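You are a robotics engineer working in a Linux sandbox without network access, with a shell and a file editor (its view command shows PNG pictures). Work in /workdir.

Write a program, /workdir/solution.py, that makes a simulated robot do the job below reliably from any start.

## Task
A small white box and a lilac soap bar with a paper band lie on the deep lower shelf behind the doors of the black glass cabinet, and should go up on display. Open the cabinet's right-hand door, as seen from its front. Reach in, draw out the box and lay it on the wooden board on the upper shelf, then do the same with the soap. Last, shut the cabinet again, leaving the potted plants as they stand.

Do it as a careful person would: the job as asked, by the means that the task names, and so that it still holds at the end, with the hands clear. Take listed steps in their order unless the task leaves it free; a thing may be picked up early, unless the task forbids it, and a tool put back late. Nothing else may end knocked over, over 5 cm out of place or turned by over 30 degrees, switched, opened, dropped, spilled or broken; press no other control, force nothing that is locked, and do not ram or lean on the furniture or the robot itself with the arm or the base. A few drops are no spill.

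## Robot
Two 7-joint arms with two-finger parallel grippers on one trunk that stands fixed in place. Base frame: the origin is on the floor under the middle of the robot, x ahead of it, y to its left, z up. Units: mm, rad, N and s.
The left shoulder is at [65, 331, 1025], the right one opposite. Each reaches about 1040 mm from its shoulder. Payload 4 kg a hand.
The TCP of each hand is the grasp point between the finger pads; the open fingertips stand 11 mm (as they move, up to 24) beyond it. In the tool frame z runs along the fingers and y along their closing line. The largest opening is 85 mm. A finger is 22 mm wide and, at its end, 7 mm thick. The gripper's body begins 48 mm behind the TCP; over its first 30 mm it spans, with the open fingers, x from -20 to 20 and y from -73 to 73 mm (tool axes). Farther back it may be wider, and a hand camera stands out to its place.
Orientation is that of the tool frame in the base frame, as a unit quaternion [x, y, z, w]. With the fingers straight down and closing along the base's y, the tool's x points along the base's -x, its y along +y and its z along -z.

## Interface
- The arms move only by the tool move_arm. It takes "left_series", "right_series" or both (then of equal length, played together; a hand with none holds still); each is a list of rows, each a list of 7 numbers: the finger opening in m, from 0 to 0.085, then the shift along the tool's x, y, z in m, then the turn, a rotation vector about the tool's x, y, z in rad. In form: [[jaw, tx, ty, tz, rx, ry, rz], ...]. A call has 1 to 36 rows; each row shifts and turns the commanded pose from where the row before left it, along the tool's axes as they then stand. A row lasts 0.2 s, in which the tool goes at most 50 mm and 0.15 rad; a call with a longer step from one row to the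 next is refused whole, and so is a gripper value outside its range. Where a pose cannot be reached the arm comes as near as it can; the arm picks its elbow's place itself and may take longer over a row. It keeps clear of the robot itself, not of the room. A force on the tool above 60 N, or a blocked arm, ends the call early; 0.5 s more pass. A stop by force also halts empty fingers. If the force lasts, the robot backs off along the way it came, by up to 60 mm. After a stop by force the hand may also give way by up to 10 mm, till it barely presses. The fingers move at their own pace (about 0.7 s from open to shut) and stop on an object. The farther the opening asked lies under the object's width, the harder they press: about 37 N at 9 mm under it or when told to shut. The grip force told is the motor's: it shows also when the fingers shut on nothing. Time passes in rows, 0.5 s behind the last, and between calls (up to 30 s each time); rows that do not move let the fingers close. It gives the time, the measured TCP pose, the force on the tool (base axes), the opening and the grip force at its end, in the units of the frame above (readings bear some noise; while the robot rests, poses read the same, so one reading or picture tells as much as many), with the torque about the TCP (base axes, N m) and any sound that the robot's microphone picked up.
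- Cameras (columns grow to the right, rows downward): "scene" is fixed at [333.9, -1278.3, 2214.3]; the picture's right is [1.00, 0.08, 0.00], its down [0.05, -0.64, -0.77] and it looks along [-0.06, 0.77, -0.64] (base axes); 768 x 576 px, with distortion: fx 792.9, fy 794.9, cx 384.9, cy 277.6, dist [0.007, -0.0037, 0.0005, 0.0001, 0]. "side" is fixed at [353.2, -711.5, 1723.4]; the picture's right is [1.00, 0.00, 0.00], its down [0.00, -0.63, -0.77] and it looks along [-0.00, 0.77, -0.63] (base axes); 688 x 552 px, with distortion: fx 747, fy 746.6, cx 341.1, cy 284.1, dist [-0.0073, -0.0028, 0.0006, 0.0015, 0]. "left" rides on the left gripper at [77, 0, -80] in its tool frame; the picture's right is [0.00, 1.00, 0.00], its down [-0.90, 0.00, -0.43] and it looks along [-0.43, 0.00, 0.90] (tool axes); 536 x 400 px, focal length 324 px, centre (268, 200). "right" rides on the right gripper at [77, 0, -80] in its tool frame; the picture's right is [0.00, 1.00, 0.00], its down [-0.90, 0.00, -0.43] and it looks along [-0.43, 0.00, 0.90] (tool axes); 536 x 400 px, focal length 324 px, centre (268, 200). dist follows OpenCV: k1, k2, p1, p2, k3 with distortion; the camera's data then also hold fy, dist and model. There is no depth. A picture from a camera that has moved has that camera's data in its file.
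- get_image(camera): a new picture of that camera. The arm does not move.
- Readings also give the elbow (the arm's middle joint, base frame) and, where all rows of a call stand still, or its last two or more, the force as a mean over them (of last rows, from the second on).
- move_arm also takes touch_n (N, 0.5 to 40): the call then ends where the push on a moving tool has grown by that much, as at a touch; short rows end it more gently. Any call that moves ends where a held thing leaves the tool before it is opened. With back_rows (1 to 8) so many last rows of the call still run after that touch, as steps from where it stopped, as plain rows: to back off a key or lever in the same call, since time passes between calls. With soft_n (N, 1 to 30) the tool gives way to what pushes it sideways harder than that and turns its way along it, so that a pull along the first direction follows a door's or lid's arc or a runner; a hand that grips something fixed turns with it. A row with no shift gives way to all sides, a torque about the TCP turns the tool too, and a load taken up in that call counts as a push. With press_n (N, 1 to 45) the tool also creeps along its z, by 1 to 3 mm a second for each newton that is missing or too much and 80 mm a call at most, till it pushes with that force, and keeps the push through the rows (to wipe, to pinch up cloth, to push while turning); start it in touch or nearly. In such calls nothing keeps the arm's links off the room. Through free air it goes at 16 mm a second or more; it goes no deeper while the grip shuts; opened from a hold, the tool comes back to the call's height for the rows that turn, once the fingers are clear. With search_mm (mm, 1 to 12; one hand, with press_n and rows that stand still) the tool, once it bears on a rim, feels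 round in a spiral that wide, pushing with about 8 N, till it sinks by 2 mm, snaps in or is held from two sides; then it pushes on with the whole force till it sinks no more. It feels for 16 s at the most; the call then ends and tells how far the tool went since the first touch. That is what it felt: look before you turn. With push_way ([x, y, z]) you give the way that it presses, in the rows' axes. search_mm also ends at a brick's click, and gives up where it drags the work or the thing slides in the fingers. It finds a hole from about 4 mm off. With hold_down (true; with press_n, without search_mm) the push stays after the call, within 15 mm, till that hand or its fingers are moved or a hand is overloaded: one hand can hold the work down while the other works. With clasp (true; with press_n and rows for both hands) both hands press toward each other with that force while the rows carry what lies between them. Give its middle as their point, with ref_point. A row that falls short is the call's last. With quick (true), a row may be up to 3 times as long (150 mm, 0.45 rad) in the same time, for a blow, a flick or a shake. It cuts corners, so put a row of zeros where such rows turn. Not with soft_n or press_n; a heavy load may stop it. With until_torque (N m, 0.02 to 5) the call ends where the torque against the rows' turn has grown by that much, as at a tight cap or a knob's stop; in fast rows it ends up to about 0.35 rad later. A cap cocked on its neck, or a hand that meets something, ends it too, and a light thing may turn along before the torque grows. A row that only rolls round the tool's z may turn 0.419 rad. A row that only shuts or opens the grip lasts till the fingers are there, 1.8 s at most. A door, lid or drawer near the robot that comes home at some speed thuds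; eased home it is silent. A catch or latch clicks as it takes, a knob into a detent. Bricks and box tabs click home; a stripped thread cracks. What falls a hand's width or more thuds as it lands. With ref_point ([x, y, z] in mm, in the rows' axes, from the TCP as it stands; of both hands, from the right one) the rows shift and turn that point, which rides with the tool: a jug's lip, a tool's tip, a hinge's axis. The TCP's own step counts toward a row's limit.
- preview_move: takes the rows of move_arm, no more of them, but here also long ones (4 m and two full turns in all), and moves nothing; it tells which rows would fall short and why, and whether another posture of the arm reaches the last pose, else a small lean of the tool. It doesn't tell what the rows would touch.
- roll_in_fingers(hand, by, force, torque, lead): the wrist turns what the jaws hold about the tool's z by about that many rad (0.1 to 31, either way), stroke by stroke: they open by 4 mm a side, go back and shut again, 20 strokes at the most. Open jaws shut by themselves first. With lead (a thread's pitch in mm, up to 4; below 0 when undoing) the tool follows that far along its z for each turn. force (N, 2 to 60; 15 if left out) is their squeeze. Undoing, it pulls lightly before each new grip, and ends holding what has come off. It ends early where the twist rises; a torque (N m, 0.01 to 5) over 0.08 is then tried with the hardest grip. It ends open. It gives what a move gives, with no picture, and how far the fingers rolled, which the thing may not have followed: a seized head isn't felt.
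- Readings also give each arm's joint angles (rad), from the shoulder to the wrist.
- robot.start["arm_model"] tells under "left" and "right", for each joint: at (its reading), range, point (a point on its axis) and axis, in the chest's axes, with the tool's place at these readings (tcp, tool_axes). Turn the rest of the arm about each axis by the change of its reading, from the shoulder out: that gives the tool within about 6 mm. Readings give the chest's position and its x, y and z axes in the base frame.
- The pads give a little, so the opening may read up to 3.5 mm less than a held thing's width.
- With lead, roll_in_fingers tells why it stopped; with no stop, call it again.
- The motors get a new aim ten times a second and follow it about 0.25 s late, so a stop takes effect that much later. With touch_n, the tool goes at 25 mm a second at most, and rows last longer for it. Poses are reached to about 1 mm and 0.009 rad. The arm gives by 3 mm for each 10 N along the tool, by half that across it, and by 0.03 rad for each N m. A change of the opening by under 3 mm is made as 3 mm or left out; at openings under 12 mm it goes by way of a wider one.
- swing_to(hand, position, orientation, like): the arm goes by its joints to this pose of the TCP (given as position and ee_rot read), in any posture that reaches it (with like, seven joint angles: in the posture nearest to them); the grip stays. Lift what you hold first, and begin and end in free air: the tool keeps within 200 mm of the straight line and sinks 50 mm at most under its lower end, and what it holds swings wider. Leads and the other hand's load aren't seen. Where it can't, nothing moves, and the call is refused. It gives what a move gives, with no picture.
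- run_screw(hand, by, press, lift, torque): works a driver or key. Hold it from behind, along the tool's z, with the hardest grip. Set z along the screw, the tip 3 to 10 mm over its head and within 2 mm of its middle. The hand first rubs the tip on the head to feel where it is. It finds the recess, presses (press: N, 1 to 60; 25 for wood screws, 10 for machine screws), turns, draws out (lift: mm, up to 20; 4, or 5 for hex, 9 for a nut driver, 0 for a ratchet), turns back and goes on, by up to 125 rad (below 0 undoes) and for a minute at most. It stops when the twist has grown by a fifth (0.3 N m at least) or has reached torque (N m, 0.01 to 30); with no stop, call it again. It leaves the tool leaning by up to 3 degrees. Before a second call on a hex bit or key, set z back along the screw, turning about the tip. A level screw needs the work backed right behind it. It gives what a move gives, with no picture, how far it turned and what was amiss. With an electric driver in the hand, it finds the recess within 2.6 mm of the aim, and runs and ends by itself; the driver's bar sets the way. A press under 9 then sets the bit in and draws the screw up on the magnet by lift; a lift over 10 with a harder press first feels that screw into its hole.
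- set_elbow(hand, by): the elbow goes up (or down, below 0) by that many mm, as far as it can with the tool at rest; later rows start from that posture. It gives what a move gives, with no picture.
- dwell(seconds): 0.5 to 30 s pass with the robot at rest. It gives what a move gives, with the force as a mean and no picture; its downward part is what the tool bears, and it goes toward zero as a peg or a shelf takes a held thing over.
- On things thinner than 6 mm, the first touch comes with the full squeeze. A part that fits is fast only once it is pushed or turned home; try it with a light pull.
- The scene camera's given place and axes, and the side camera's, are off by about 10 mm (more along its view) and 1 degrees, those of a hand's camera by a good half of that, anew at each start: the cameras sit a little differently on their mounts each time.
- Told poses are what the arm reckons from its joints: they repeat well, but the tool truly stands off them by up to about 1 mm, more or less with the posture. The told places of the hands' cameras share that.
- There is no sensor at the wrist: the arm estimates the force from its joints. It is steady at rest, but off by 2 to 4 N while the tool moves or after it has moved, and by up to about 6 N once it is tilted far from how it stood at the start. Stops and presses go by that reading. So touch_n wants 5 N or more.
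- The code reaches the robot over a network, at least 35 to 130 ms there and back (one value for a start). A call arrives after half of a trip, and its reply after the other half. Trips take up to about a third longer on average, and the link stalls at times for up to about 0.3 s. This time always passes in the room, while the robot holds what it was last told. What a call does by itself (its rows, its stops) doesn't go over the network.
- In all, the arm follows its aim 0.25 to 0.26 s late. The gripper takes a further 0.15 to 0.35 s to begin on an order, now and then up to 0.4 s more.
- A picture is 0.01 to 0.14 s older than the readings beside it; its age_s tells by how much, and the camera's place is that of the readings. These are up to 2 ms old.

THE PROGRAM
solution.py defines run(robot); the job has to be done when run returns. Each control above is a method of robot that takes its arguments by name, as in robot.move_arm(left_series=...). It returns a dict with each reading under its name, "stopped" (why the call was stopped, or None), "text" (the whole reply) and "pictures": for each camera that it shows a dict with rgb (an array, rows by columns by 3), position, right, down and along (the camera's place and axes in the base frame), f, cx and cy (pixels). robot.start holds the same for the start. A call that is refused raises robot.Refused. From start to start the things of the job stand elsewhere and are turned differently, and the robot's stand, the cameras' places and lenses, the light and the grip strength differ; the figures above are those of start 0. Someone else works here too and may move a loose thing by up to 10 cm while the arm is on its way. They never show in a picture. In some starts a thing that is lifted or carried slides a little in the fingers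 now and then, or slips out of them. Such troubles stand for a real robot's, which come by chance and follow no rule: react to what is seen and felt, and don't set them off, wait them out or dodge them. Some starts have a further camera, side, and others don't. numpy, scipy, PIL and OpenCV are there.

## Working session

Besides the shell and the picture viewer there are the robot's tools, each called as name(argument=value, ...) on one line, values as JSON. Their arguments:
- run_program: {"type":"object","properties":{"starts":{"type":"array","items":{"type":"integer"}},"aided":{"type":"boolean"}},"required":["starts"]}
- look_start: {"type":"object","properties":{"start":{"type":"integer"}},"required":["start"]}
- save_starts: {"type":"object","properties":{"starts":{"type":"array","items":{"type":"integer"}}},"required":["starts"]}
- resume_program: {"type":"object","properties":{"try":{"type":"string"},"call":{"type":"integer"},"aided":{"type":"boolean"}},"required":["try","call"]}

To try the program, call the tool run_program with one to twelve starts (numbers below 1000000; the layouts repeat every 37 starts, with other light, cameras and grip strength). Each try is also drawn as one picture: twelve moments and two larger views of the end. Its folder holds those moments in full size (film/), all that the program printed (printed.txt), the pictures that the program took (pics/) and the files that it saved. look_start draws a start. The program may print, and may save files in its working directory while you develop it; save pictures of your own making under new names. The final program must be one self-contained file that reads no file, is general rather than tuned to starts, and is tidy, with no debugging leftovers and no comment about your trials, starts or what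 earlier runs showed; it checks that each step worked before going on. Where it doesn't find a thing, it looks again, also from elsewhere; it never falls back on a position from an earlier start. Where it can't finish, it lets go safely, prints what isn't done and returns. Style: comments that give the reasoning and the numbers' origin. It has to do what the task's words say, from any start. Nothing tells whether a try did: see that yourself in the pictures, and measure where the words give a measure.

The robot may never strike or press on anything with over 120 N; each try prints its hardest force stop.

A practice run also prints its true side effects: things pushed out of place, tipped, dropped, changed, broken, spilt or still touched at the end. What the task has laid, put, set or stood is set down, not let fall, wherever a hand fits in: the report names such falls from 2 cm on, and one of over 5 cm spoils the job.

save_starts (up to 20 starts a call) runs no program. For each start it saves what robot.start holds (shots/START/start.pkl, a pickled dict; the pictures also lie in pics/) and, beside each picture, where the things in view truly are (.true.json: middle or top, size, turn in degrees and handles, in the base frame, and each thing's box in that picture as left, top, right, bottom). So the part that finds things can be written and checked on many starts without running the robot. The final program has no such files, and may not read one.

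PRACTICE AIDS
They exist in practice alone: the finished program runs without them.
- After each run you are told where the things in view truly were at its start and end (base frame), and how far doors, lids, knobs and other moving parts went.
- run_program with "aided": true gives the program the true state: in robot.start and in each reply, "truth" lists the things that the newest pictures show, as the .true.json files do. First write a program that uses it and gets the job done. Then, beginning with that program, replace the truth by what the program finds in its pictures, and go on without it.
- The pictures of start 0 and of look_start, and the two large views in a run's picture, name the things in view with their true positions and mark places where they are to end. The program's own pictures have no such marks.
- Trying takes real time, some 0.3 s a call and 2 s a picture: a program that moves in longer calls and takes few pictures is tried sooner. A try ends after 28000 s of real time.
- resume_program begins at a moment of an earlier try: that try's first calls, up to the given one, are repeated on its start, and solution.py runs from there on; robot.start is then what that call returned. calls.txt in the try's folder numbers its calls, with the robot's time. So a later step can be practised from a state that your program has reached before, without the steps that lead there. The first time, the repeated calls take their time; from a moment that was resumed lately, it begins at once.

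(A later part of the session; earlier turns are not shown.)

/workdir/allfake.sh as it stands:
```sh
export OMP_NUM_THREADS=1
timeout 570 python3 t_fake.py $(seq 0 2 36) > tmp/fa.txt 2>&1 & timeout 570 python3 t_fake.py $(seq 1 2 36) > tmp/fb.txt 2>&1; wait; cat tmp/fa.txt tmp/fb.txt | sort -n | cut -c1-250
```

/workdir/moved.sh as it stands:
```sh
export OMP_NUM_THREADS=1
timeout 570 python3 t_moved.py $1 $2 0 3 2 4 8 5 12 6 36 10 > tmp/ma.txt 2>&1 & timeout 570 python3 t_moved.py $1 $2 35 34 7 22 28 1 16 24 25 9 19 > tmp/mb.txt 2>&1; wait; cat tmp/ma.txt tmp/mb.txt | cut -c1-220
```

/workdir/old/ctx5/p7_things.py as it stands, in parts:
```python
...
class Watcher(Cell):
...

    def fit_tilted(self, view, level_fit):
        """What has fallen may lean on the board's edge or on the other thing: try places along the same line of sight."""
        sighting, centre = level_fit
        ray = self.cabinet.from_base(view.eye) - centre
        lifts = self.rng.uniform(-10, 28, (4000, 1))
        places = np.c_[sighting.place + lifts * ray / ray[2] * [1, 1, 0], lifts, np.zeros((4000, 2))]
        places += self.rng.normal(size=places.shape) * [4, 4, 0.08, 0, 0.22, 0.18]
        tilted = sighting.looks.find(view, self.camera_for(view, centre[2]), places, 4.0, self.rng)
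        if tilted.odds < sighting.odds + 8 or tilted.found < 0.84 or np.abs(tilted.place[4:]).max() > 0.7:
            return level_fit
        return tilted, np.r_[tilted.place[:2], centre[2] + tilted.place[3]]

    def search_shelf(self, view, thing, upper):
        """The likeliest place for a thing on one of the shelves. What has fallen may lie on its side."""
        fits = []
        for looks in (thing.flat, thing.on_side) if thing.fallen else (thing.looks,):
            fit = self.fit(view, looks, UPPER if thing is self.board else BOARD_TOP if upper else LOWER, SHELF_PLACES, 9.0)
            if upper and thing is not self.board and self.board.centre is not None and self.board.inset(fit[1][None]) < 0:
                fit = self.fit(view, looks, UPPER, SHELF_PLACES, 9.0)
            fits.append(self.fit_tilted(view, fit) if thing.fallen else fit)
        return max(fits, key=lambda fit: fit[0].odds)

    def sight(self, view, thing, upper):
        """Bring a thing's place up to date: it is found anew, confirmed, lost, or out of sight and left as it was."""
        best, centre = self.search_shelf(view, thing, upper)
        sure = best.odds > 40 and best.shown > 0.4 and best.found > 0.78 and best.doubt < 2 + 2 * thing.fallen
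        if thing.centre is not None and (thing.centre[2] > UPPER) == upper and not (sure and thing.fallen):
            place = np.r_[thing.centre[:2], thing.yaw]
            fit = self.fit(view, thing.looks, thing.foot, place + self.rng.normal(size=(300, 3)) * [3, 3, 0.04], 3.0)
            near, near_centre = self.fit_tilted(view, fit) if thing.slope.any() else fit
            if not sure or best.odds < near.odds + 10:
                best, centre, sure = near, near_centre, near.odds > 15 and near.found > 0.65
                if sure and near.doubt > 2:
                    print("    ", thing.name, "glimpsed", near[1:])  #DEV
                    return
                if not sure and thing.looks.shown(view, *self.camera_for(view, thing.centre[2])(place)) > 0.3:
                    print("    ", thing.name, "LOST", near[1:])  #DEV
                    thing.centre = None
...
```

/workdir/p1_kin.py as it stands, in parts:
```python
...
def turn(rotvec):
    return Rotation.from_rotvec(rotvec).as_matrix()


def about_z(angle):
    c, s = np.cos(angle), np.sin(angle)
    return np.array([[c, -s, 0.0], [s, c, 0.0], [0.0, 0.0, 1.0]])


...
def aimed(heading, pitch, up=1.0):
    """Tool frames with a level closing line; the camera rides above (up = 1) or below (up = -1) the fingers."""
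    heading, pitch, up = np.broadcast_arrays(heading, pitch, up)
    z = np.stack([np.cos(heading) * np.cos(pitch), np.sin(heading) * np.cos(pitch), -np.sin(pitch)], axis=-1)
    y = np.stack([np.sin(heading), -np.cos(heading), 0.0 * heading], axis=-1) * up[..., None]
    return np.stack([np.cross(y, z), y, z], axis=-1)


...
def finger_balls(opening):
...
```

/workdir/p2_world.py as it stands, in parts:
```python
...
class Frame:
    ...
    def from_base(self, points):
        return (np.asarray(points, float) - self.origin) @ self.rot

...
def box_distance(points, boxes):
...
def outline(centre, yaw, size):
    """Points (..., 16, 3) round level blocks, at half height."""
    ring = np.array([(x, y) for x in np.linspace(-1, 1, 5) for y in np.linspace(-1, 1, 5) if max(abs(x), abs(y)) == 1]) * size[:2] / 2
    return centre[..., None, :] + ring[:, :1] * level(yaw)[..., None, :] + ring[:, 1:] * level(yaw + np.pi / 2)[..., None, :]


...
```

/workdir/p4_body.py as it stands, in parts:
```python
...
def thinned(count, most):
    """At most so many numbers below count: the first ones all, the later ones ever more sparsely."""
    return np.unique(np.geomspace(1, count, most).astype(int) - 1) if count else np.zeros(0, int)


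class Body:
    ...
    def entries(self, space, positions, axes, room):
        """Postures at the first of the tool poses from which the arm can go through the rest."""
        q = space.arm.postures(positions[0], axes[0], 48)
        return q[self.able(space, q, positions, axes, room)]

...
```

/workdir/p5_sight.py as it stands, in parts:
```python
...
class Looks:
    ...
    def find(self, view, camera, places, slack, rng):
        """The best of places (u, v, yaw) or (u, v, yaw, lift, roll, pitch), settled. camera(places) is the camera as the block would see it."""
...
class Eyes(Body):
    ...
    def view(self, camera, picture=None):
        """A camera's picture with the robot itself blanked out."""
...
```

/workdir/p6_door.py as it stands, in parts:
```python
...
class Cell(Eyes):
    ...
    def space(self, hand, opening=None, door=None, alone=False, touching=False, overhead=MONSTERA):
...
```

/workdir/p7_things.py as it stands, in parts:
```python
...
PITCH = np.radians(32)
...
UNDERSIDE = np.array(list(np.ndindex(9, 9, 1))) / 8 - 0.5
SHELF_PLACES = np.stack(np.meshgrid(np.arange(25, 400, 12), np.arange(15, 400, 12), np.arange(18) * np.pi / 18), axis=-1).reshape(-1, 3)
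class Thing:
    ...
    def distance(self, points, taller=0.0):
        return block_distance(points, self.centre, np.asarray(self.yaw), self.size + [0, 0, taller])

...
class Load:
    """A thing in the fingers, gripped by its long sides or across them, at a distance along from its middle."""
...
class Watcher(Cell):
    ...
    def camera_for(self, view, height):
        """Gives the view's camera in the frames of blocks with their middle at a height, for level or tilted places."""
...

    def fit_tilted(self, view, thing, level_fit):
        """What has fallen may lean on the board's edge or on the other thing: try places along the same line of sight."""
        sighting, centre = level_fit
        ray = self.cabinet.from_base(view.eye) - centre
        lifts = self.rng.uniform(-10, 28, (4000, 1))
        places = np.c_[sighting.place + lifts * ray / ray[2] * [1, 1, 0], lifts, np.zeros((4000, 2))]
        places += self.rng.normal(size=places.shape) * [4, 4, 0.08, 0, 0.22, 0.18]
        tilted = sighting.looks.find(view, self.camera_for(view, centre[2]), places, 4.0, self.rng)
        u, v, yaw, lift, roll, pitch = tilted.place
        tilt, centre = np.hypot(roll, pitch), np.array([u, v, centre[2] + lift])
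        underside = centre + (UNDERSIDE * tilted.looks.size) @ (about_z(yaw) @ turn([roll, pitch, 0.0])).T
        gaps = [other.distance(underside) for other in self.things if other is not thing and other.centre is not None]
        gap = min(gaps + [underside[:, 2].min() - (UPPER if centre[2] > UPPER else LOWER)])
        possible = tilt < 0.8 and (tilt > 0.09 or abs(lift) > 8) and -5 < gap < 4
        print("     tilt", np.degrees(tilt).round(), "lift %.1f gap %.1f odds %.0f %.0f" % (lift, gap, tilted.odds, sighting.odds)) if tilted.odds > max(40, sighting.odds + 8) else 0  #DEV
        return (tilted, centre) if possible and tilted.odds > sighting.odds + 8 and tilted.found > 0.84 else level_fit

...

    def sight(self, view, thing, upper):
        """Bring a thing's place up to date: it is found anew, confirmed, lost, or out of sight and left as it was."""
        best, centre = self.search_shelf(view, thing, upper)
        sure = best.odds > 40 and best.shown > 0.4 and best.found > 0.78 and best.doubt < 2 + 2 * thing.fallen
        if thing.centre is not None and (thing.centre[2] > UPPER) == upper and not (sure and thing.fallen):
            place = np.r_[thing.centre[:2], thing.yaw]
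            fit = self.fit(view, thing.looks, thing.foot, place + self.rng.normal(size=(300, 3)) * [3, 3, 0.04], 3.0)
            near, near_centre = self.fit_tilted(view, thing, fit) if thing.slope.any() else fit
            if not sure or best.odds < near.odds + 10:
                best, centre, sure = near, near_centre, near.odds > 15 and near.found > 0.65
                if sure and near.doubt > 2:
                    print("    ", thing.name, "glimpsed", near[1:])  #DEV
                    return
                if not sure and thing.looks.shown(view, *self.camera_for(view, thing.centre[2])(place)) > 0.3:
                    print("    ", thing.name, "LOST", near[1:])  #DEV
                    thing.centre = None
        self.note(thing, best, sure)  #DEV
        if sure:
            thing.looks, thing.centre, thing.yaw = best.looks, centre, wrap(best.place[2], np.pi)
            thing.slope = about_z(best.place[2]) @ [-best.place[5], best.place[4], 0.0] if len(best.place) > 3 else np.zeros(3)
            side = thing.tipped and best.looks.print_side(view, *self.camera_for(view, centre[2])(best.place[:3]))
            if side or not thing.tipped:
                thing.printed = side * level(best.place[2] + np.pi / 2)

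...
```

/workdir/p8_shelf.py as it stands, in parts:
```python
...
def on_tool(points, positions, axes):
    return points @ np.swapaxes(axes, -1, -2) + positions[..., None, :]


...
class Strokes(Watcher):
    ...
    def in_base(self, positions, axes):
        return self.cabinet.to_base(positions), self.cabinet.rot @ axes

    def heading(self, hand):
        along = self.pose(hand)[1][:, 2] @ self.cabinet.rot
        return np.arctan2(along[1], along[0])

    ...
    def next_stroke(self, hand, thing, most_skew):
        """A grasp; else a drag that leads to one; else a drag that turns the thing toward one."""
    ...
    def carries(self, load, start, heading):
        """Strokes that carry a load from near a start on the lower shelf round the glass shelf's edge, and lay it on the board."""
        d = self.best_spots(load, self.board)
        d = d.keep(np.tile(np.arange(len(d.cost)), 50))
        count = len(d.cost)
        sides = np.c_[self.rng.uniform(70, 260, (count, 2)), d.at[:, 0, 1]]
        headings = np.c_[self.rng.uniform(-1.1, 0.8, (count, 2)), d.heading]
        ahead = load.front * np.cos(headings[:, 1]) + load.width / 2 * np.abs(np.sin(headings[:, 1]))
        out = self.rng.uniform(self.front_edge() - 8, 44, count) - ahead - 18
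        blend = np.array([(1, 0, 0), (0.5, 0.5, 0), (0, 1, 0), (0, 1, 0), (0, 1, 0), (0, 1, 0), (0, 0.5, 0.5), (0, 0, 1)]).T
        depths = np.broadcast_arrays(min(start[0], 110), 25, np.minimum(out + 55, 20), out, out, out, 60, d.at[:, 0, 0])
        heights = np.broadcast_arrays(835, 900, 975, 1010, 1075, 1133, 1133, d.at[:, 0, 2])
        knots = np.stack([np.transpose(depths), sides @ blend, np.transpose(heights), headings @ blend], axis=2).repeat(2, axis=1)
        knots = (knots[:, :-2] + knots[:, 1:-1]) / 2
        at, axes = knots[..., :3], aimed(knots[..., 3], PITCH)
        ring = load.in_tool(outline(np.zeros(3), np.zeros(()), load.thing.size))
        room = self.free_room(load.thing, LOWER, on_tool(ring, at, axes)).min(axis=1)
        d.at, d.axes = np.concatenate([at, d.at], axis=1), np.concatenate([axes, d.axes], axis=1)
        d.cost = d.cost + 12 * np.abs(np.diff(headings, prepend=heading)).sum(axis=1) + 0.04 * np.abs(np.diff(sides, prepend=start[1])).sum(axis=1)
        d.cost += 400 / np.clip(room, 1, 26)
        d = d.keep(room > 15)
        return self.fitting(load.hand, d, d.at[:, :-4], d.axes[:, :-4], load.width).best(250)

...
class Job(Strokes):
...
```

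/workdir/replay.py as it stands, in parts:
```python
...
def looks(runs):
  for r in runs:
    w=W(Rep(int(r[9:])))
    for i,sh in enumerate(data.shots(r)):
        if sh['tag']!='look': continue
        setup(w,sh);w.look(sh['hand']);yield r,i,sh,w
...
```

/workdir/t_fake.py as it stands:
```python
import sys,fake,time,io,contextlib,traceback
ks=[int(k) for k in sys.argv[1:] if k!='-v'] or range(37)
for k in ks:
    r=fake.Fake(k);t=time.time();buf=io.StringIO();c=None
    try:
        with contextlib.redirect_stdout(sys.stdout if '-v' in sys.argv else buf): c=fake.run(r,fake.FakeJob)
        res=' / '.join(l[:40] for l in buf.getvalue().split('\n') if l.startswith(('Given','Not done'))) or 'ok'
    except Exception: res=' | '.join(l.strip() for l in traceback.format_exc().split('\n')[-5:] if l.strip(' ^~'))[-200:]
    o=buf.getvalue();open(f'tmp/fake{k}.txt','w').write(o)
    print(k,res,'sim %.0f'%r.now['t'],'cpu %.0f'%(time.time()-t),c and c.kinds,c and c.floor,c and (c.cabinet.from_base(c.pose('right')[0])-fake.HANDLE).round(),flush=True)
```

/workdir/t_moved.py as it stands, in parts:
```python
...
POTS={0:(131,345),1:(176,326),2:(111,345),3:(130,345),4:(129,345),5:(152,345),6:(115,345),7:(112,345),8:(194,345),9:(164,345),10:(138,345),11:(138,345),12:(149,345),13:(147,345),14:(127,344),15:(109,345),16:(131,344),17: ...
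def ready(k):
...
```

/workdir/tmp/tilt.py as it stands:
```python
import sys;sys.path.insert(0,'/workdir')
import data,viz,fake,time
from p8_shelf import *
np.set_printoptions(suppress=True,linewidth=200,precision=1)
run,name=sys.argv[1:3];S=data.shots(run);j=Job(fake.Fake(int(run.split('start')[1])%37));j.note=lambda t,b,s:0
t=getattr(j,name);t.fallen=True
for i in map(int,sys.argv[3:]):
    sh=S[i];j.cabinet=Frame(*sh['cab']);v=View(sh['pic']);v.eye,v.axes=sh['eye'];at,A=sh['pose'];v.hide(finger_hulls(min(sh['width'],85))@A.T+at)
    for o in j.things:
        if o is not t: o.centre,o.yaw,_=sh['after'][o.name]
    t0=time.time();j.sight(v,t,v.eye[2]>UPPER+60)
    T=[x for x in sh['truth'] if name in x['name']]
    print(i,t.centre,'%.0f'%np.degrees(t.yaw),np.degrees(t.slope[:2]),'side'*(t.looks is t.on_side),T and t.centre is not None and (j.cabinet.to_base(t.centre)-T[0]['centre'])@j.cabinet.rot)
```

```bash
cd /workdir; python - <<'E'
s=open('p7_things.py').read()
a=s.index('    def fit_tilted(');b=s.index('    def sight(')
s=s[:a]+'''    def fit_tilted(self, view, level_fit):
        """What has fallen may lean on the board's edge or on the other thing: try places along the same line of sight."""
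        sighting, centre = level_fit
        ray = self.cabinet.from_base(view.eye) - centre
        lifts = self.rng.uniform(-10, 28, (4000, 1))
        places = np.c_[sighting.place + lifts * ray / ray[2] * [1, 1, 0], lifts, np.zeros((4000, 2))]
        places += self.rng.normal(size=places.shape) * [4, 4, 0.08, 0, 0.22, 0.18]
        tilted = sighting.looks.find(view, self.camera_for(view, centre[2]), places, 4.0, self.rng)
        return tilted, np.r_[tilted.place[:2], centre[2] + tilted.place[3]]

    def rests(self, thing, fit):
        """Whether a fit has the thing lie on a shelf or another thing, neither sunk in nor afloat."""
        sighting, centre = fit
        yaw, _, roll, pitch = np.r_[sighting.place[2:], 0, 0, 0][:4]
        underside = centre + (UNDERSIDE * sighting.looks.size) @ (about_z(yaw) @ turn([roll, pitch, 0.0])).T
        gaps = [other.distance(underside) for other in self.things if other is not thing and other.centre is not None]
        upper = centre[2] > UPPER - 50
        return -6 < min(gaps + [underside[:, 2].min() - (UPPER if upper else LOWER)]) < (18 if upper and self.board.centre is None else 4)

    def likeliest(self, view, thing, fits, may_tilt):
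        """The best of level fits, or a tilted one where that is clearly better."""
        weights = [fit[0].odds - 100 * (not self.rests(thing, fit)) for fit in fits]
        flat = [fit for fit in fits if fit[0].looks is thing.flat]
        if may_tilt and flat:
            fit = self.fit_tilted(view, max(flat, key=lambda fit: fit[0].odds))
            tilt = np.hypot(*fit[0].place[4:])
            if (0.09 < tilt < 0.8 or fit[0].place[3] > 18) and fit[0].found > 0.84 and fit[0].odds - 100 * (not self.rests(thing, fit)) > max(weights) + 8:
                return fit
        return fits[np.argmax(weights)]

    def search_shelf(self, view, thing, upper):
        """The likeliest place for a thing on one of the shelves. What has fallen may lie on its side."""
        feet = (LOWER,) if not upper else (UPPER,) if thing is self.board else (UPPER, BOARD_TOP)
        ways = (thing.flat, thing.on_side) if thing.fallen else (thing.flat,)
        return self.likeliest(view, thing, [self.fit(view, looks, foot, SHELF_PLACES, 9.0) for looks in ways for foot in feet], thing.fallen)

'''+s[b:]
s=s.replace("near, near_centre = self.fit_tilted(view, thing, fit) if thing.slope.any() else fit","near, near_centre = self.likeliest(view, thing, [fit], thing.slope.any())")
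open('p7_things.py','w').write(s)
E
export OMP_NUM_THREADS=1; time python tmp/tilt.py 026_start50 box 8 9; python tmp/tilt.py 028_start7 box 7 8 9 10 11 16 18; python tmp/tilt.py 028_start50 box 11 12 14 15;  python tmp/tilt.py 028_start15 box 4 5 16 17 23 24 26; python tmp/tilt.py 028_start15 soap 32 33 34 39 40; python tmp/tilt.py 026_start50 soap 22 23 24 26 27; cat t_things.py | head -40
```

```text
8 [ 244.6   74.8 1066.8] -5 [ 2.6 23.7]  [-0.6 -1.  -2.2]
9 [ 244.4   74.8 1067.3] -5 [ 2.  23.3]  [-0.7 -1.  -1.7]
7 [ 161.8  101.1 1076. ] -50 [0. 0.]  [-0.6 -0.3  0. ]
8 [ 163.5   88.2 1076. ] -45 [0. 0.]  [-0.2 -0.5  0. ]
9 [ 162.9   89.3 1076. ] -44 [0. 0.]  [-0.9  0.6  0. ]
10 [ 141.3  151.9 1072.5] -59 [-0.6 -9.7]  [-0.7  0.3  0.5]
11 [ 163.9  164.5 1069.3] -70 [-1.  -9.1]  [ 0.  -0.6 -0.7]
16 [ 177.7  167.4 1071.1] 88 [  1.2 -12.7]  [-1.   0.3  2.1]
18 [ 155.5  182.6 1062. ] -82 [0. 0.]  [-0.7 -0.1  0. ]
11 [ 243.4  262.6 1062. ] -8 [0. 0.]  [-2.9 -3.2  0. ]
12 [ 206.3  250.9 1086.7] -2 [-7.8  5.6]  [-40.  -14.9  24.7]
     box glimpsed (array([226.1, 252.8,  -0. , -12.9,   0.1,   0.1]), np.float64(57.51100158691406), np.float64(2.7751649425722835), np.float64(1.0), np.float64(0.8541666666666666))
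14 [ 206.3  250.9 1086.7] -2 [-7.8  5.6]  [-40.  -14.9  24.7]
15 [ 243.4  262.4 1062. ] -8 [0. 0.]  [-2.9 -3.4  0. ]
4 [ 270.6  240.3 1067.2] -29 [-10.4 -18.9]  [-0.2  0.4 -0.8]
5 [ 270.7  240.7 1067.1] -30 [-10. -19.]  [-0.1  0.8 -0.9]
16 [ 316.3  245.6 1062. ] -2 [0. 0.]  [-0.5  0.6  0. ]
17 [ 306.6  249.6 1062. ] 1 [0. 0.]  [-0.1  0.6  0. ]
23 [ 252.2  218.6 1064.5] -28 [ -5.3 -17.1]  [1.4 3.8 2.5]
24 [ 248.4  214.1 1064.5] -23 [0. 0.]  [-2.5 -0.8  2.5]
26 [ 115.4  235.8 1062. ] -17 [0. 0.]  [0.6 0.3 0. ]
32 [ 163.6  242.1 1074. ] -15 [0. 0.] side [-0.2  0.5  0. ]
33 [ 164.   242.6 1074. ] -15 [0. 0.] side [0.3 1.  0. ]
34 [ 162.2  237.8 1062. ] -18 [0. 0.]  [-0.6  0.2  0. ]
39 [ 165.   244.9 1062. ] -4 [0. 0.]  [-0.8  0.3  0. ]
40 [ 115.3  239.7 1062. ] -4 [0. 0.]  [-0.5  0.2  0. ]
22 None 0 [0. 0.]  False
     contrast 0.099 faint 0.034
23 [ 109.5  170.4 1074. ] 88 [0. 0.] side [-2.7 -0.6  0. ]
     contrast 0.111 faint 0.025
24 [ 111.   170.7 1074. ] 88 [0. 0.] side [-1.2 -0.3  0. ]
     contrast 0.123 faint 0.025
26 [ 187.8  163.8 1088. ] -84 [0. 0.] side [-2.4 -0.1  0. ]
     contrast 0.101 faint 0.035
27 [ 186.5  163.2 1088. ] -85 [0. 0.] side [-3.7 -0.7  0. ]
from looks import *
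import pickle
np.set_printoptions(suppress=True,linewidth=200)
LK=dict(box=Looks(np.array([100.,40,26]),.5,WHITE),soap=Looks(np.array([75.,50,26]),4,LILAC,18),board=Looks(np.array([220.,140,14]),2,TAN))
grid=np.stack(np.meshgrid(np.arange(25,400,12),np.arange(15,400,12),np.arange(18)*np.pi/18),-1).reshape(-1,3)
out=[];t0=time.time()
for n,s,v,cab,T in lookviews():
    rng=np.random.default_rng(0);upper=v.eye[2]>UPPER+60;held=s['held'] and s['held'][0]
    if held:
        t=T.get(held)
        if t is not None: v.hide([cab.to_base((np.array(list(np.ndindex(2,2,2)))-.5)*(np.array(SIZE[held])+10)@about_z(t[3]).T+t[:3])])
    for name in ('box','soap','board')[:2+upper]:
        if name==held: continue
        z=(UPPER if name=='board' else BOARD_TOP if upper else LOWER)+SIZE[name][2]/2
        cam=lambda P:v.camera(cab.to_base(P*[1,1,0]+[0,0,z]),P[...,2]+cab.yaw)
        p,odds,sd,shown,found=LK[name].search(v,cam,grid,rng);t=T.get(name)
        there=t is not None and abs(t[2]-z)<4
        if t is not None and 4<=abs(t[2]-z)<60: continue
        e=np.r_[p[:2]-t[:2],np.degrees(wrap(p[2]-t[3],np.pi))] if there else np.full(3,np.nan)
        tr=LK[name].fit(v,cam,t[[0,1,3]]) if there else None
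        out.append(dict(n=n,name=name,there=there,e=e,odds=odds,sd=sd,shown=shown,found=found,tr=tr,p=p,z=z,col=LK[name].colour(v,*cam(p))))
print(time.time()-t0);pickle.dump(out,open('tmp/things.pkl','wb'))
real	0m1.720s
user	0m1.614s
sys	0m0.100s
```

```bash
cd /workdir; python - <<'E'
s=open('p7_things.py').read()
a=s.index('        gaps = [other.distance(underside) for');b=s.index('    def likeliest(')
s=s[:a]+'''        upper = centre[2] > UPPER - 50
        gaps = np.min([other.distance(underside[:, None]) for other in self.things if other is not thing and other.centre is not None]
                      + [underside[:, 2] - (UPPER if upper else LOWER)], axis=0)
        borne = UNDERSIDE[gaps < (18 if upper and self.board.centre is None else 6), :2]
        return gaps.min() > -6 and (borne <= 0).any(axis=0).all() and (borne >= 0).any(axis=0).all()

'''+s[b:]
open('p7_things.py','w').write(s)
E
export OMP_NUM_THREADS=1; python tmp/tilt.py 026_start50 box 8 9; python tmp/tilt.py 028_start7 box 10 11 12 13 16; python tmp/tilt.py 028_start50 box 11 12 14 15;  python tmp/tilt.py 028_start15 box 4 5 23; bash moved.sh box 8 | grep -v '^[0-9]* [lr] [dg ]*cpu'
```

```text
8 [ 244.6   74.8 1066.8] -5 [ 2.6 23.7]  [-0.6 -1.  -2.2]
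9 [ 244.4   74.8 1067.3] -5 [ 2.  23.3]  [-0.7 -1.  -1.7]
10 [ 141.7  151.8 1071.7] -59 [ -1.3 -11. ]  [-0.2  0.2 -0.3]
11 [ 163.9  164.5 1069.3] -70 [-0.9 -9.1]  [ 0.  -0.6 -0.7]
12 [ 178.   171.5 1068.5] -76 [ 0.2 -8.5]  [-0.  -0.6 -1.5]
13 [ 185.9  175.  1068.4] -80 [ 0.6 -8.4]  [ 0.1 -0.6 -0.6]
16 [ 179.   167.3 1068.7] 90 [ 0.9 -9.4]  [ 0.2  0.1 -0.3]
11 [ 243.4  262.6 1062. ] -8 [0. 0.]  [-2.9 -3.2  0. ]
12 [ 241.9  263.1 1062. ] -8 [0. 0.]  [-4.4 -2.7  0. ]
14 [ 241.3  261.8 1062. ] -7 [0. 0.]  [-5. -4.  0.]
15 [ 243.4  262.4 1062. ] -8 [0. 0.]  [-2.9 -3.4  0. ]
4 [ 270.6  240.3 1067.2] -29 [-10.4 -18.9]  [-0.2  0.4 -0.8]
5 [ 270.7  240.7 1067.1] -30 [-10. -19.]  [-0.1  0.8 -0.9]
     box LOST (array([271. , 235.3,  -0.4]), np.float64(21.113231658935547), np.float64(0.6011507535726214), np.float64(0.6875), np.float64(0.48484848484848486))
23 None -30 [-10. -19.]  False
4 l ddg dg ??dddg(223,321,-22) ddg ddg dg dg dg cpu 15
36 l dg g ??dg(264,283,0) g dg g dg dg cpu 8
failed 0 of 80 strokes 2.15
22 l dg dg dg ??dg(237,263,-1) dg g g g cpu 7
1 l dg ??dddg(274,311,-28) ddg ddg dg dddg(258,251,-28) dg dg cpu 13
25 l dg dg dg dg dg dg ???dg(257,309,70) dg cpu 8
failed 0 of 88 strokes 2.14
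```

```bash
cd /workdir; bash moved.sh soap 8 | grep -v '^[0-9]* [lr] [dg ]*cpu'; MOVE=1 bash allfake.sh | cut -c1-110
```

```text
failed 0 of 80 strokes 1.48
failed 0 of 88 strokes 1.38
0 ok sim 190 cpu 24 d!dgg!g ['9/46 13s tilt 0', '8/49 13s tilt 0'] [-101. -102.   22.]
1 ok sim 141 cpu 15 d!ddgg!g ['9/47 13s tilt 0', '8/47 13s tilt 0'] [-103. -102.   21.]
2 ok sim 158 cpu 31 g!g~g!g ['17/149 33s tilt 114', '11/50 14s tilt 0'] [-100. -101.   24.]
3 ok sim 181 cpu 26 g!dgg!g ['9/48 13s tilt 0', '8/44 12s tilt 0'] [-102. -103.   20.]
4 ok sim 148 cpu 18 d!dgg!g ['9/53 14s tilt 0', '8/47 13s tilt 0'] [-103. -103.   21.]
5 ok sim 200 cpu 26 d!dg~g!g ['9/107 18s tilt 19', '7/43 12s tilt 0'] [-102. -102.   22.]
6 ok sim 195 cpu 26 d!dddgg!dg ['11/45 13s tilt 0', '8/48 13s tilt 0'] [-100. -100.   24.]
7 ok sim 141 cpu 15 d!dgd!g ['10/44 12s tilt 0', '9/50 14s tilt 0'] [-101. -100.   24.]
8 ok sim 204 cpu 27 d!ddgd!dg ['9/47 13s tilt 0', '8/45 13s tilt 0'] [-102. -103.   21.]
9 ok sim 166 cpu 23 d!dgg!g ['9/44 12s tilt 0', '9/46 13s tilt 0'] [-101. -100.   24.]
10 ok sim 193 cpu 22 g!dgd!dg ['9/51 14s tilt 0', '9/46 13s tilt 0'] [-101. -101.   24.]
11 ok sim 193 cpu 21 d!ddgg!g ['12/49 13s tilt 0', '12/47 13s tilt 0'] [-102. -102.   22.]
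12 ok sim 158 cpu 18 d!gd!dg ['10/46 13s tilt 0', '9/46 13s tilt 0'] [-102. -102.   22.]
13 ok sim 172 cpu 26 d!dgd!g ['9/46 13s tilt 0', '7/50 14s tilt 0'] [-60. -61.  20.]
14 ok sim 153 cpu 21 d!dgd!dg ['12/47 13s tilt 0', '10/47 13s tilt 0'] [-102. -101.   23.]
15 ok sim 199 cpu 34 g!dgg!dg ['9/54 14s tilt 0', '8/43 12s tilt 0'] [-101. -100.   24.]
16 ok sim 151 cpu 21 g!gg!g ['9/49 13s tilt 0', '8/55 15s tilt 0'] [-103. -102.   21.]
17 ok sim 179 cpu 36 g!dgd!dg ['8/47 13s tilt 0', '8/48 13s tilt 0'] [-102. -102.   22.]
18 ok sim 181 cpu 22 g!gg!g ['9/54 14s tilt 0', '8/46 13s tilt 0'] [-101. -102.   22.]
19 ok sim 188 cpu 39 d!gd!g~ ['10/50 14s tilt 0', '9/79 20s tilt 28'] [-103. -102.   20.]
20 ok sim 152 cpu 19 d!ddgg!g ['10/43 12s tilt 0', '9/42 12s tilt 0'] [-103. -102.   20.]
21 ok sim 202 cpu 32 d!ddgg!g ['9/45 13s tilt 0', '8/46 13s tilt 0'] [-58. -58.  24.]
22 ok sim 167 cpu 19 g!dgd!dg ['9/49 13s tilt 0', '8/48 13s tilt 0'] [-103. -102.   20.]
23 ok sim 130 cpu 14 g!gg!g ['9/50 14s tilt 0', '7/48 13s tilt 0'] [-103. -102.   21.]
24 ok sim 148 cpu 19 d!dgg!dg ['9/47 13s tilt 0', '8/45 13s tilt 0'] [-103. -102.   20.]
25 ok sim 161 cpu 20 d!ddgg!g ['9/47 13s tilt 0', '7/46 13s tilt 0'] [-103. -102.   20.]
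26 ok sim 166 cpu 18 d!dgg!dg ['11/46 13s tilt 0', '10/44 12s tilt 0'] [-101. -100.   24.]
27 ok sim 154 cpu 15 d!dgg!g ['9/49 13s tilt 0', '8/47 13s tilt 0'] [-103. -102.   20.]
28 ok sim 160 cpu 19 d!dgd!dg ['12/48 13s tilt 0', '10/42 12s tilt 0'] [-102. -101.   22.]
29 ok sim 179 cpu 24 d!dgd!g ['9/44 12s tilt 0', '8/51 14s tilt 0'] [-102. -101.   22.]
30 ok sim 165 cpu 24 g!dgg!g ['9/49 13s tilt 0', '7/43 12s tilt 0'] [-102. -101.   22.]
31 ok sim 227 cpu 32 g!dgd!dg ['8/46 13s tilt 0', '8/46 13s tilt 0'] [-73. -72.  24.]
32 ok sim 171 cpu 43 g!gg!g~ ['8/47 13s tilt 0', '8/86 20s tilt 8'] [-103. -102.   20.]
33 ok sim 161 cpu 17 d!dgg!dg ['9/43 12s tilt 0', '9/46 13s tilt 0'] [-103. -102.   20.]
34 ok sim 196 cpu 36 d!dgg!dg~ ['9/56 15s tilt 0', '8/49 13s tilt 2'] [-101. -100.   24.]
35 ok sim 187 cpu 21 d!dgg!g ['9/53 14s tilt 0', '8/47 13s tilt 0'] [-101. -101.   24.]
36 ok sim 202 cpu 37 g!gd!dg~ ['9/47 13s tilt 0', '8/58 15s tilt 37'] [-100. -100.   24.]
```

```bash
cd /workdir; export OMP_NUM_THREADS=1; cat > tmp/car.py <<'E'
import sys;sys.path.insert(0,'/workdir')
from t_moved import *
import p8_shelf
for k in map(int,sys.argv[1:]):
    with contextlib.redirect_stdout(io.StringIO()): j,hand=ready(k)
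    for t in (j.box,j.soap):
        load=Load(t,hand,False,-10.);c=t.centre;t.centre=None
        fit=j.fitting;log=[]
        def fitting(h,d,*a): r=fit(h,d,*a);log.append((len(d.cost),len(r.cost)));return r
        j.fitting=fitting
        d=j.carries(load,np.r_[c[:2],787],0.);j.fitting=fit
        P,A=j.in_base(d.at,d.axes);rooms=np.where(np.arange(-P.shape[1],0)<-4,12.,6.);j.held=load
        n=[len(j.entries(j.space(hand,load.opening,touching=True),P[i],A[i],rooms)) for i in thinned(len(P),24)];j.held=None
        print(k,t.name,log,len(d.cost),n, 'board',j.board.centre.round(),round(np.degrees(j.board.yaw)),'spot',d.centre[0].round(),np.degrees(d.heading[:40]).min().round(),np.degrees(d.heading[:40]).max().round())
        t.centre,t.yaw=d.centre[0],d.yaw[0]
E
python tmp/car.py 2 5 19 32 34 36 0
```

```text
2 box [(1121, 461), (1468, 695), (1652, 7)] 7 [6, 4, 6, 2, 4, 10, 2] board [ 153.  131. 1056.] 24 spot [ 102.  105. 1076.] -50.0 -10.0
2 soap [(221, 93), (1670, 11)] 11 [12, 9, 4, 0, 0, 0, 0, 4, 5, 0] board [ 153.  131. 1056.] 24 spot [ 191.  167. 1076.] -21.0 8.0
5 box [(1067, 380), (1502, 539), (1927, 534)] 250 [24, 12, 14, 24, 24, 26, 18, 14, 24, 23, 15, 20, 15, 10, 11, 21, 29, 5, 22, 16, 26] board [ 216.  160. 1056.] 34 spot [ 246.  185. 1076.] -12.0 23.0
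5 soap [(202, 80), (1946, 531)] 250 [28, 20, 19, 30, 16, 32, 14, 24, 23, 19, 15, 26, 26, 25, 24, 19, 30, 19, 16, 19, 12] board [ 216.  160. 1056.] 34 spot [ 177.  118. 1076.] -35.0 5.0
19 box [(717, 425), (1110, 676), (1942, 347)] 250 [14, 20, 22, 19, 14, 16, 16, 26, 22, 20, 16, 22, 17, 10, 20, 14, 12, 16, 15, 22, 5] board [ 115.  112. 1056.] 80 spot [ 131.  184. 1076.] -20.0 -2.0
19 soap [(395, 204), (1965, 377)] 250 [22, 22, 14, 20, 17, 24, 10, 14, 12, 22, 13, 17, 22, 16, 12, 18, 11, 18, 21, 22, 20] board [ 115.  112. 1056.] 80 spot [ 125.  100. 1076.] -37.0 -2.0
32 box [(1266, 518), (1527, 612), (1909, 389)] 250 [0, 12, 2, 2, 0, 29, 0, 0, 0, 15, 19, 14, 9, 20, 30, 13, 26, 25, 19, 6, 16] board [ 241.   95. 1056.] 10 spot [ 285.  115. 1076.] -28.0 8.0
32 soap [(319, 131), (1927, 372)] 250 [16, 26, 28, 20, 32, 17, 32, 43, 31, 33, 29, 31, 15, 27, 28, 21, 42, 21, 34, 39, 8] board [ 241.   95. 1056.] 10 spot [ 193.   89. 1076.] -29.0 4.0
34 box [(1326, 546), (1580, 631), (1918, 44)] 44 [2, 0, 19, 10, 0, 0, 0, 11, 17, 0, 0, 0, 0, 6, 0, 0, 21, 0] board [ 245.  157. 1056.] -26 spot [ 290.  142. 1076.] -29.0 10.0
34 soap [(249, 118), (1929, 52)] 52 [0, 16, 6, 15, 0, 18, 13, 21, 0, 20, 0, 13, 0, 3, 12, 36, 0, 32] board [ 245.  157. 1056.] -26 spot [ 186.  164. 1076.] -29.0 13.0
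36 box [(1310, 285), (1528, 295), (1932, 150)] 150 [5, 20, 4, 22, 6, 14, 20, 22, 12, 16, 24, 20, 18, 22, 26, 18, 0, 12, 24, 6] board [ 220.  194. 1056.] 3 spot [ 263.  176. 1076.] -19.0 11.0
36 soap [(173, 39), (1923, 153)] 153 [22, 13, 24, 18, 21, 20, 22, 15, 10, 18, 24, 24, 22, 18, 20, 18, 18, 6, 22, 10] board [ 220.  194. 1056.] 3 spot [ 160.  204. 1076.] -20.0 5.0
0 box [(1174, 375), (1567, 509), (1909, 227)] 227 [11, 11, 14, 11, 12, 24, 20, 15, 12, 10, 13, 11, 9, 9, 17, 10, 11, 20, 7, 7, 4] board [ 259.  127. 1056.] -52 spot [ 288.   90. 1076.] -25.0 2.0
0 soap [(387, 113), (1940, 232)] 232 [15, 13, 13, 18, 16, 20, 20, 15, 12, 20, 9, 14, 11, 10, 14, 15, 11, 7, 12, 16, 11] board [ 259.  127. 1056.] -52 spot [ 237.  162. 1076.] -17.0 15.0
```

```bash
cd /workdir; export OMP_NUM_THREADS=1; python - <<'E'
def sub(f,a,b,n=1):
    s=open(f).read();assert s.count(a)>=1,(f,a);open(f,'w').write(s.replace(a,b,n))
sub('p8_shelf.py','''        knots = np.stack([np.transpose(depths), sides @ blend, np.transpose(heights), headings @ blend], axis=2).repeat(2, axis=1)
''','''        dips = np.maximum(self.rng.uniform(-0.2, 0.4, (count, 1)), 0) * [0, 0, 0.4, 0.8, 1, 1, 0.2, 0]
        heights = np.transpose(heights) + load.front * dips * [0, 0, 0, 0, 0, 1, 1, 0]
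        knots = np.stack([np.transpose(depths), sides @ blend, heights, headings @ blend, PITCH + dips], axis=2).repeat(2, axis=1)
''')
sub('p8_shelf.py','at, axes = knots[..., :3], aimed(knots[..., 3], PITCH)','at, axes = knots[..., :3], aimed(knots[..., 3], knots[..., 4])')
sub('p8_shelf.py','d.cost += 400 / np.clip(room, 1, 26)','d.cost += 400 / np.clip(room, 1, 26) + 40 * dips.max(axis=1)')
E
python tmp/car.py 2 34 36 0 | cut -c1-150;  MOVE=1 bash allfake.sh | cut -c1-100 | grep -v 'ok sim [0-9]* cpu [0-9]* [dg!]* '
```

```text
2 box [(1121, 461), (1468, 695), (1714, 10)] 10 [6, 4, 5, 6, 2, 5, 4, 10, 5, 2] board [ 153.  131. 1056.] 24 spot [ 102.  105. 1076.] -50.0 -10.0
2 soap [(225, 84), (1752, 7)] 7 [0, 0, 11, 13, 8, 10, 2] board [ 153.  131. 1056.] 24 spot [ 197.  154. 1076.] -28.0 -5.0
34 box [(1326, 546), (1580, 631), (1920, 43)] 43 [3, 0, 0, 0, 12, 17, 0, 0, 14, 6, 0, 20, 0, 8, 23, 6, 3, 9] board [ 245.  157. 1056.] -26 spot [ 290.
34 soap [(256, 111), (1927, 44)] 44 [0, 14, 0, 18, 15, 12, 0, 18, 0, 10, 22, 0, 0, 0, 23, 0, 0, 4] board [ 245.  157. 1056.] -26 spot [ 182.  155. 107
36 box [(1310, 285), (1528, 295), (1934, 150)] 150 [20, 4, 20, 22, 12, 18, 22, 22, 20, 22, 20, 16, 22, 20, 16, 20, 14, 1, 10, 0] board [ 220.  194. 10
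36 soap [(190, 50), (1963, 127)] 127 [22, 14, 18, 22, 24, 26, 22, 10, 10, 16, 10, 22, 26, 10, 20, 16, 22, 22, 0, 0] board [ 220.  194. 1056.] 3 spot [
0 box [(1174, 375), (1567, 509), (1909, 259)] 250 [11, 11, 20, 24, 13, 11, 10, 17, 11, 9, 9, 9, 10, 16, 12, 18, 13, 13, 12, 18, 6] board [ 259.  127. 
0 soap [(398, 120), (1938, 261)] 250 [22, 13, 20, 12, 10, 16, 17, 22, 11, 14, 10, 12, 10, 10, 19, 24, 13, 10, 5, 16, 9] board [ 259.  127. 1056.] -52 
2 ok sim 168 cpu 43 g!g~g!g~ ['13/76 17s tilt 9', '10/165 31s tilt 46'] [-100. -101.   24.]
6 ok sim 211 cpu 39 d!dddgg!g~ ['11/47 13s tilt 4', '9/94 24s tilt 72'] [-100. -100.   24.]
32 ok sim 197 cpu 31 g!dgg!dg~ ['9/55 15s tilt 0', '8/88 22s tilt 14'] [-103. -102.   20.]
36 Given up: the box could not be gripped / Not done: the box isn't on the board; th sim 113 cpu 20 
```

```bash
cd /workdir; export OMP_NUM_THREADS=1; cat > tmp/car2.py <<'E'
import sys;sys.path.insert(0,'/workdir')
from t_moved import *
np.set_printoptions(suppress=True,linewidth=200,precision=2)
for k in map(int,sys.argv[1:]):
    with contextlib.redirect_stdout(io.StringIO()): j,hand=ready(k)
    t=j.box;load=Load(t,hand,False,-10.);c=t.centre;t.centre=None
    fit=j.fitting;log=[]
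    def fitting(h,d,*a): log.append(a);return fit(h,d,*a)
    j.fitting=fitting;d=j.carries(load,np.r_[c[:2],787],0.);P,A,op=log[-1]
    balls=np.array(HAND_BALLS + finger_balls(op)[5::7] + finger_balls(op)[6::7] + WRIST_BALLS, float);at=on_tool(balls[:,:3],P,A)
    sh=j.cabinet.from_base(j.arms[hand].shoulder);span=np.linalg.norm(at[...,-1,:]-sh,axis=-1)
    print(k,sh,np.degrees(j.door));print(' case',((box_distance(at,j.case)-balls[:,3]).min(-1)>9).mean(0));print(' door',((box_distance(at@about_z(j.door),DOOR)-balls[:,3]).min(-1)>9).mean(0));print(' span',(span>339).mean(0),(span>300).mean(0).min())
    print(j.arms[hand].high,j.arms[hand].easy_high[3], j.arms[hand].points[[1,3,5],2])
E
python tmp/car2.py 2 34 36; grep -v "path\|elbow\|^door" tmp/fake36.txt | head -50 | cut -c1-150
```

```text
2 [-463.1  345.9 1024.9] 90.0
 case [0.65 0.9  0.97 0.96 0.87 0.94 0.98 0.98 0.98 0.99 1.   1.   1.   1.  ]
 door [0.78 0.85 0.89 0.84 0.76 0.76 0.77 0.77 0.78 0.78 0.79 0.88 0.98 1.  ]
 span [0.87 0.41 0.19 0.28 0.48 0.45 0.44 0.57 0.71 0.8  0.91 1.   1.   1.  ] 0.4054842473745624
[3.   2.15 3.   2.48 3.   1.99 3.  ] 2.26073 [1024.9  1445.67 1760.03]
34 [-462.9   86.1 1024.8] 84.99999999999999
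 case [0.63 0.91 0.97 0.96 0.85 0.93 0.97 0.97 0.98 0.99 0.99 1.   1.   1.  ]
 door [0.73 0.79 0.83 0.79 0.73 0.73 0.72 0.72 0.73 0.73 0.73 0.79 0.88 0.97]
 span [0.69 0.33 0.18 0.25 0.38 0.36 0.36 0.48 0.64 0.75 0.88 1.   1.   1.  ] 0.3026041666666667
[3.   2.15 3.   2.48 3.   1.99 3.  ] 2.26073 [1024.8  1445.51 1759.82]
36 [-363.2  746.  1024.8] 59.99999999999999
 case [0.65 0.89 0.97 0.95 0.85 0.93 0.97 0.97 0.98 0.99 0.99 0.99 1.   1.  ]
 door [0.58 0.53 0.44 0.45 0.44 0.4  0.37 0.37 0.38 0.38 0.38 0.44 0.5  0.86]
 span [1. 1. 1. 1. 1. 1. 1. 1. 1. 1. 1. 1. 1. 1.] 1.0
[3.   2.15 3.   2.48 3.   1.99 3.  ] 2.26073 [1024.8  1445.55 1759.84]
coverage {'left': np.int64(94), 'right': np.int64(0)}
way 59.99999999999999 [ 0.96  -1.    -0.021]
handle 8.0 [0. 0. 0.]
  seeking board (-30, 180, 1175)
  plans [89]
  grasp box [293. 216. 756.] 0 heading 0 skew -0 along -14 open 54 
  plans [None, None, None]
  plans [None, None, None]
  plans [None, None, None]
  plans [None, None, None]
  plans [None, None, None]
  plans [None, None, None]
  plans [None, None, None]
  plans [None, None, None]
  plans [None, None, None]
  plans [None, None, None]
  plans [None, None, None]
  plans [None, None, None]
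  plans [None, None, None]
  plans [None, None, None]
  plans [None, None, None]
  plans [None, None, None]
  plans [None, None, None]
  plans [None, None, None]
  plans [None, None, None]
Given up: the box could not be gripped
make way 184
Not done: the box isn't on the board; the soap isn't on the board
```

```bash
cd /workdir; export OMP_NUM_THREADS=1; sed -i 's/, 0) \* \[0, 0, 0.4, 0.8, 1, 1, 0.2, 0\]/, 0) * [0.3, 1, 1, 1, 1, 0.7, 0.1, 0]/' p8_shelf.py; python tmp/car.py 2 34 | cut -c1-150; grep -n "MOVE" -A12 fake.py | head -60
```

```text
2 box [(1121, 461), (1468, 695), (1718, 19)] 19 [0, 4, 0, 8, 17, 8, 4, 0, 0, 0, 6, 0, 10, 2] board [ 153.  131. 1056.] 24 spot [ 101.  108. 1076.] -50
2 soap [(252, 92), (1752, 10)] 10 [0, 13, 0, 0, 4, 0, 0, 4, 0, 0] board [ 153.  131. 1056.] 24 spot [ 183.  158. 1076.] -28.0 -5.0
34 box [(1326, 546), (1580, 631), (1920, 26)] 26 [0, 3, 0, 0, 17, 14, 11, 0, 0, 6, 0, 0, 0, 0, 21, 0] board [ 245.  157. 1056.] -26 spot [ 275.  108. 
34 soap [(355, 132), (1929, 28)] 28 [14, 0, 16, 13, 0, 16, 0, 0, 0, 0, 0, 20, 10, 10, 7, 0] board [ 245.  157. 1056.] -26 spot [ 188.  161. 1076.] -28
54:        if os.environ.get('MOVE') and not upper and s.wanted is not None and s.wanted.name not in s.moved and s.wanted.centre is not None and s.wanted.centre[2]<1000:
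55-            s.moved.add(s.wanted.name);s.true[s.wanted.name]=list(displaced(s,s.robot.k,s.wanted,s.rng))
56-        for t in s.things:
57-            c,y=s.true[t.name]
58-            if s.held and t is s.held.thing or (t.centre is not None and t.name!='board' and t.centre[2]>1000) or upper!=(c[2]>1000): continue
59-            t.centre,t.yaw=c.copy(),y
60-    def approach(s,hand,thing,*a):
61-        r=super().approach(hand,thing,*a)
62-        if r is None: s.kinds+='!'
63-        elif s.pending: s.true[thing.name]=s.pending
64-        return r
65-    def drag(s,hand,thing,d):
66-        s.kinds+='d' if thing is s.wanted else 'X';s.pending=[d.centre+np.r_[s.rng.normal(0,3,2),0],d.yaw+s.rng.normal(0,.06)]
```

```bash
cd /workdir; export OMP_NUM_THREADS=1; python - <<'E'
def sub(f,a,b,n=1):
    s=open(f).read();assert s.count(a)>=1,(f,a);open(f,'w').write(s.replace(a,b,n))
sub('p8_shelf.py','''        dips = np.maximum(self.rng.uniform(-0.2, 0.4, (count, 1)), 0) * [0.3, 1, 1, 1, 1, 0.7, 0.1, 0]
        heights = np.transpose(heights) + load.front * dips * [0, 0, 0, 0, 0, 1, 1, 0]
        knots = np.stack([np.transpose(depths), sides @ blend, heights, headings @ blend, PITCH + dips], axis=2).repeat(2, axis=1)
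''','''        knots = np.stack([np.transpose(depths), sides @ blend, np.transpose(heights), headings @ blend], axis=2).repeat(2, axis=1)
''')
sub('p8_shelf.py','at, axes = knots[..., :3], aimed(knots[..., 3], knots[..., 4])','at, axes = knots[..., :3], aimed(knots[..., 3], PITCH)')
sub('p8_shelf.py','d.cost += 400 / np.clip(room, 1, 26) + 40 * dips.max(axis=1)','d.cost += 400 / np.clip(room, 1, 26)')
sub('p8_shelf.py','np.tile(np.arange(len(d.cost)), 50)','np.tile(np.arange(len(d.cost)), 160)')
E
cat > tmp/grid.py <<'E'
import sys;sys.path.insert(0,'/workdir')
from t_moved import *
k=int(sys.argv[1]);name=sys.argv[2]
with contextlib.redirect_stdout(io.StringIO()): j,hand=ready(k)
t=getattr(j,name);c,y=j.true[name]
if name=='soap': j.box.centre=None
print(k,c.round(),np.degrees(y),j.soap.centre.round(),np.degrees(j.door))
for dv in range(100,-101,-25):
    o=''
    for du in range(-100,101,25):
        t.centre,t.yaw=c+[du,dv,0],y;P=outline(t.centre,np.asarray(y),t.size);ot=j.soap if t is j.box else j.box
        if np.hypot(du,dv)>101 or not(P[:,0].max()<405 and P[:,1].min()>3 and np.linalg.norm(P[:,:2]-POTS[k],axis=1).min()>38 and (ot.centre is None or ot.distance(P)>3)): o+=' .';continue
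        for lw in (9,5,3):
            j.leeway=lw
            with contextlib.redirect_stdout(io.StringIO()): kind,d=Job.next_stroke(j,hand,t,np.radians(8))
            if kind: break
        o+=' '+(kind[0] if kind and lw==9 else str(lw) if kind else '#')
    print('%4d'%(c[1]+dv),o)
E
python tmp/grid.py 36 box & python tmp/grid.py 6 box > tmp/g6.txt; wait; cat tmp/g6.txt
```

```text
36 [293. 216. 756.] 0.0 [275. 133. 756.] 59.99999999999999
 316  . . . . # . . . .
 291  . . # 5 d d d . .
 266  . d d d d d g . .
 241  . d d d d g g . .
 216  g g g g g g g . .
 191  . g . . . . . . .
 166  . . . . . . . . .
 141  . . . . . . . . .
 116  . . . . . . . . .
6 [280. 223. 756.] -40.0 [262.  87. 756.] 59.99999999999999
 323  . . . . d . . . .
 298  . . d d d d d . .
 273  . d d d d d d . .
 248  . d d d d d d . .
 223  d d d d d d d . .
 198  . d d d d d d . .
 173  . d . d d d d . .
 148  . . . . . d d . .
 123  . . . . . . . . .
```

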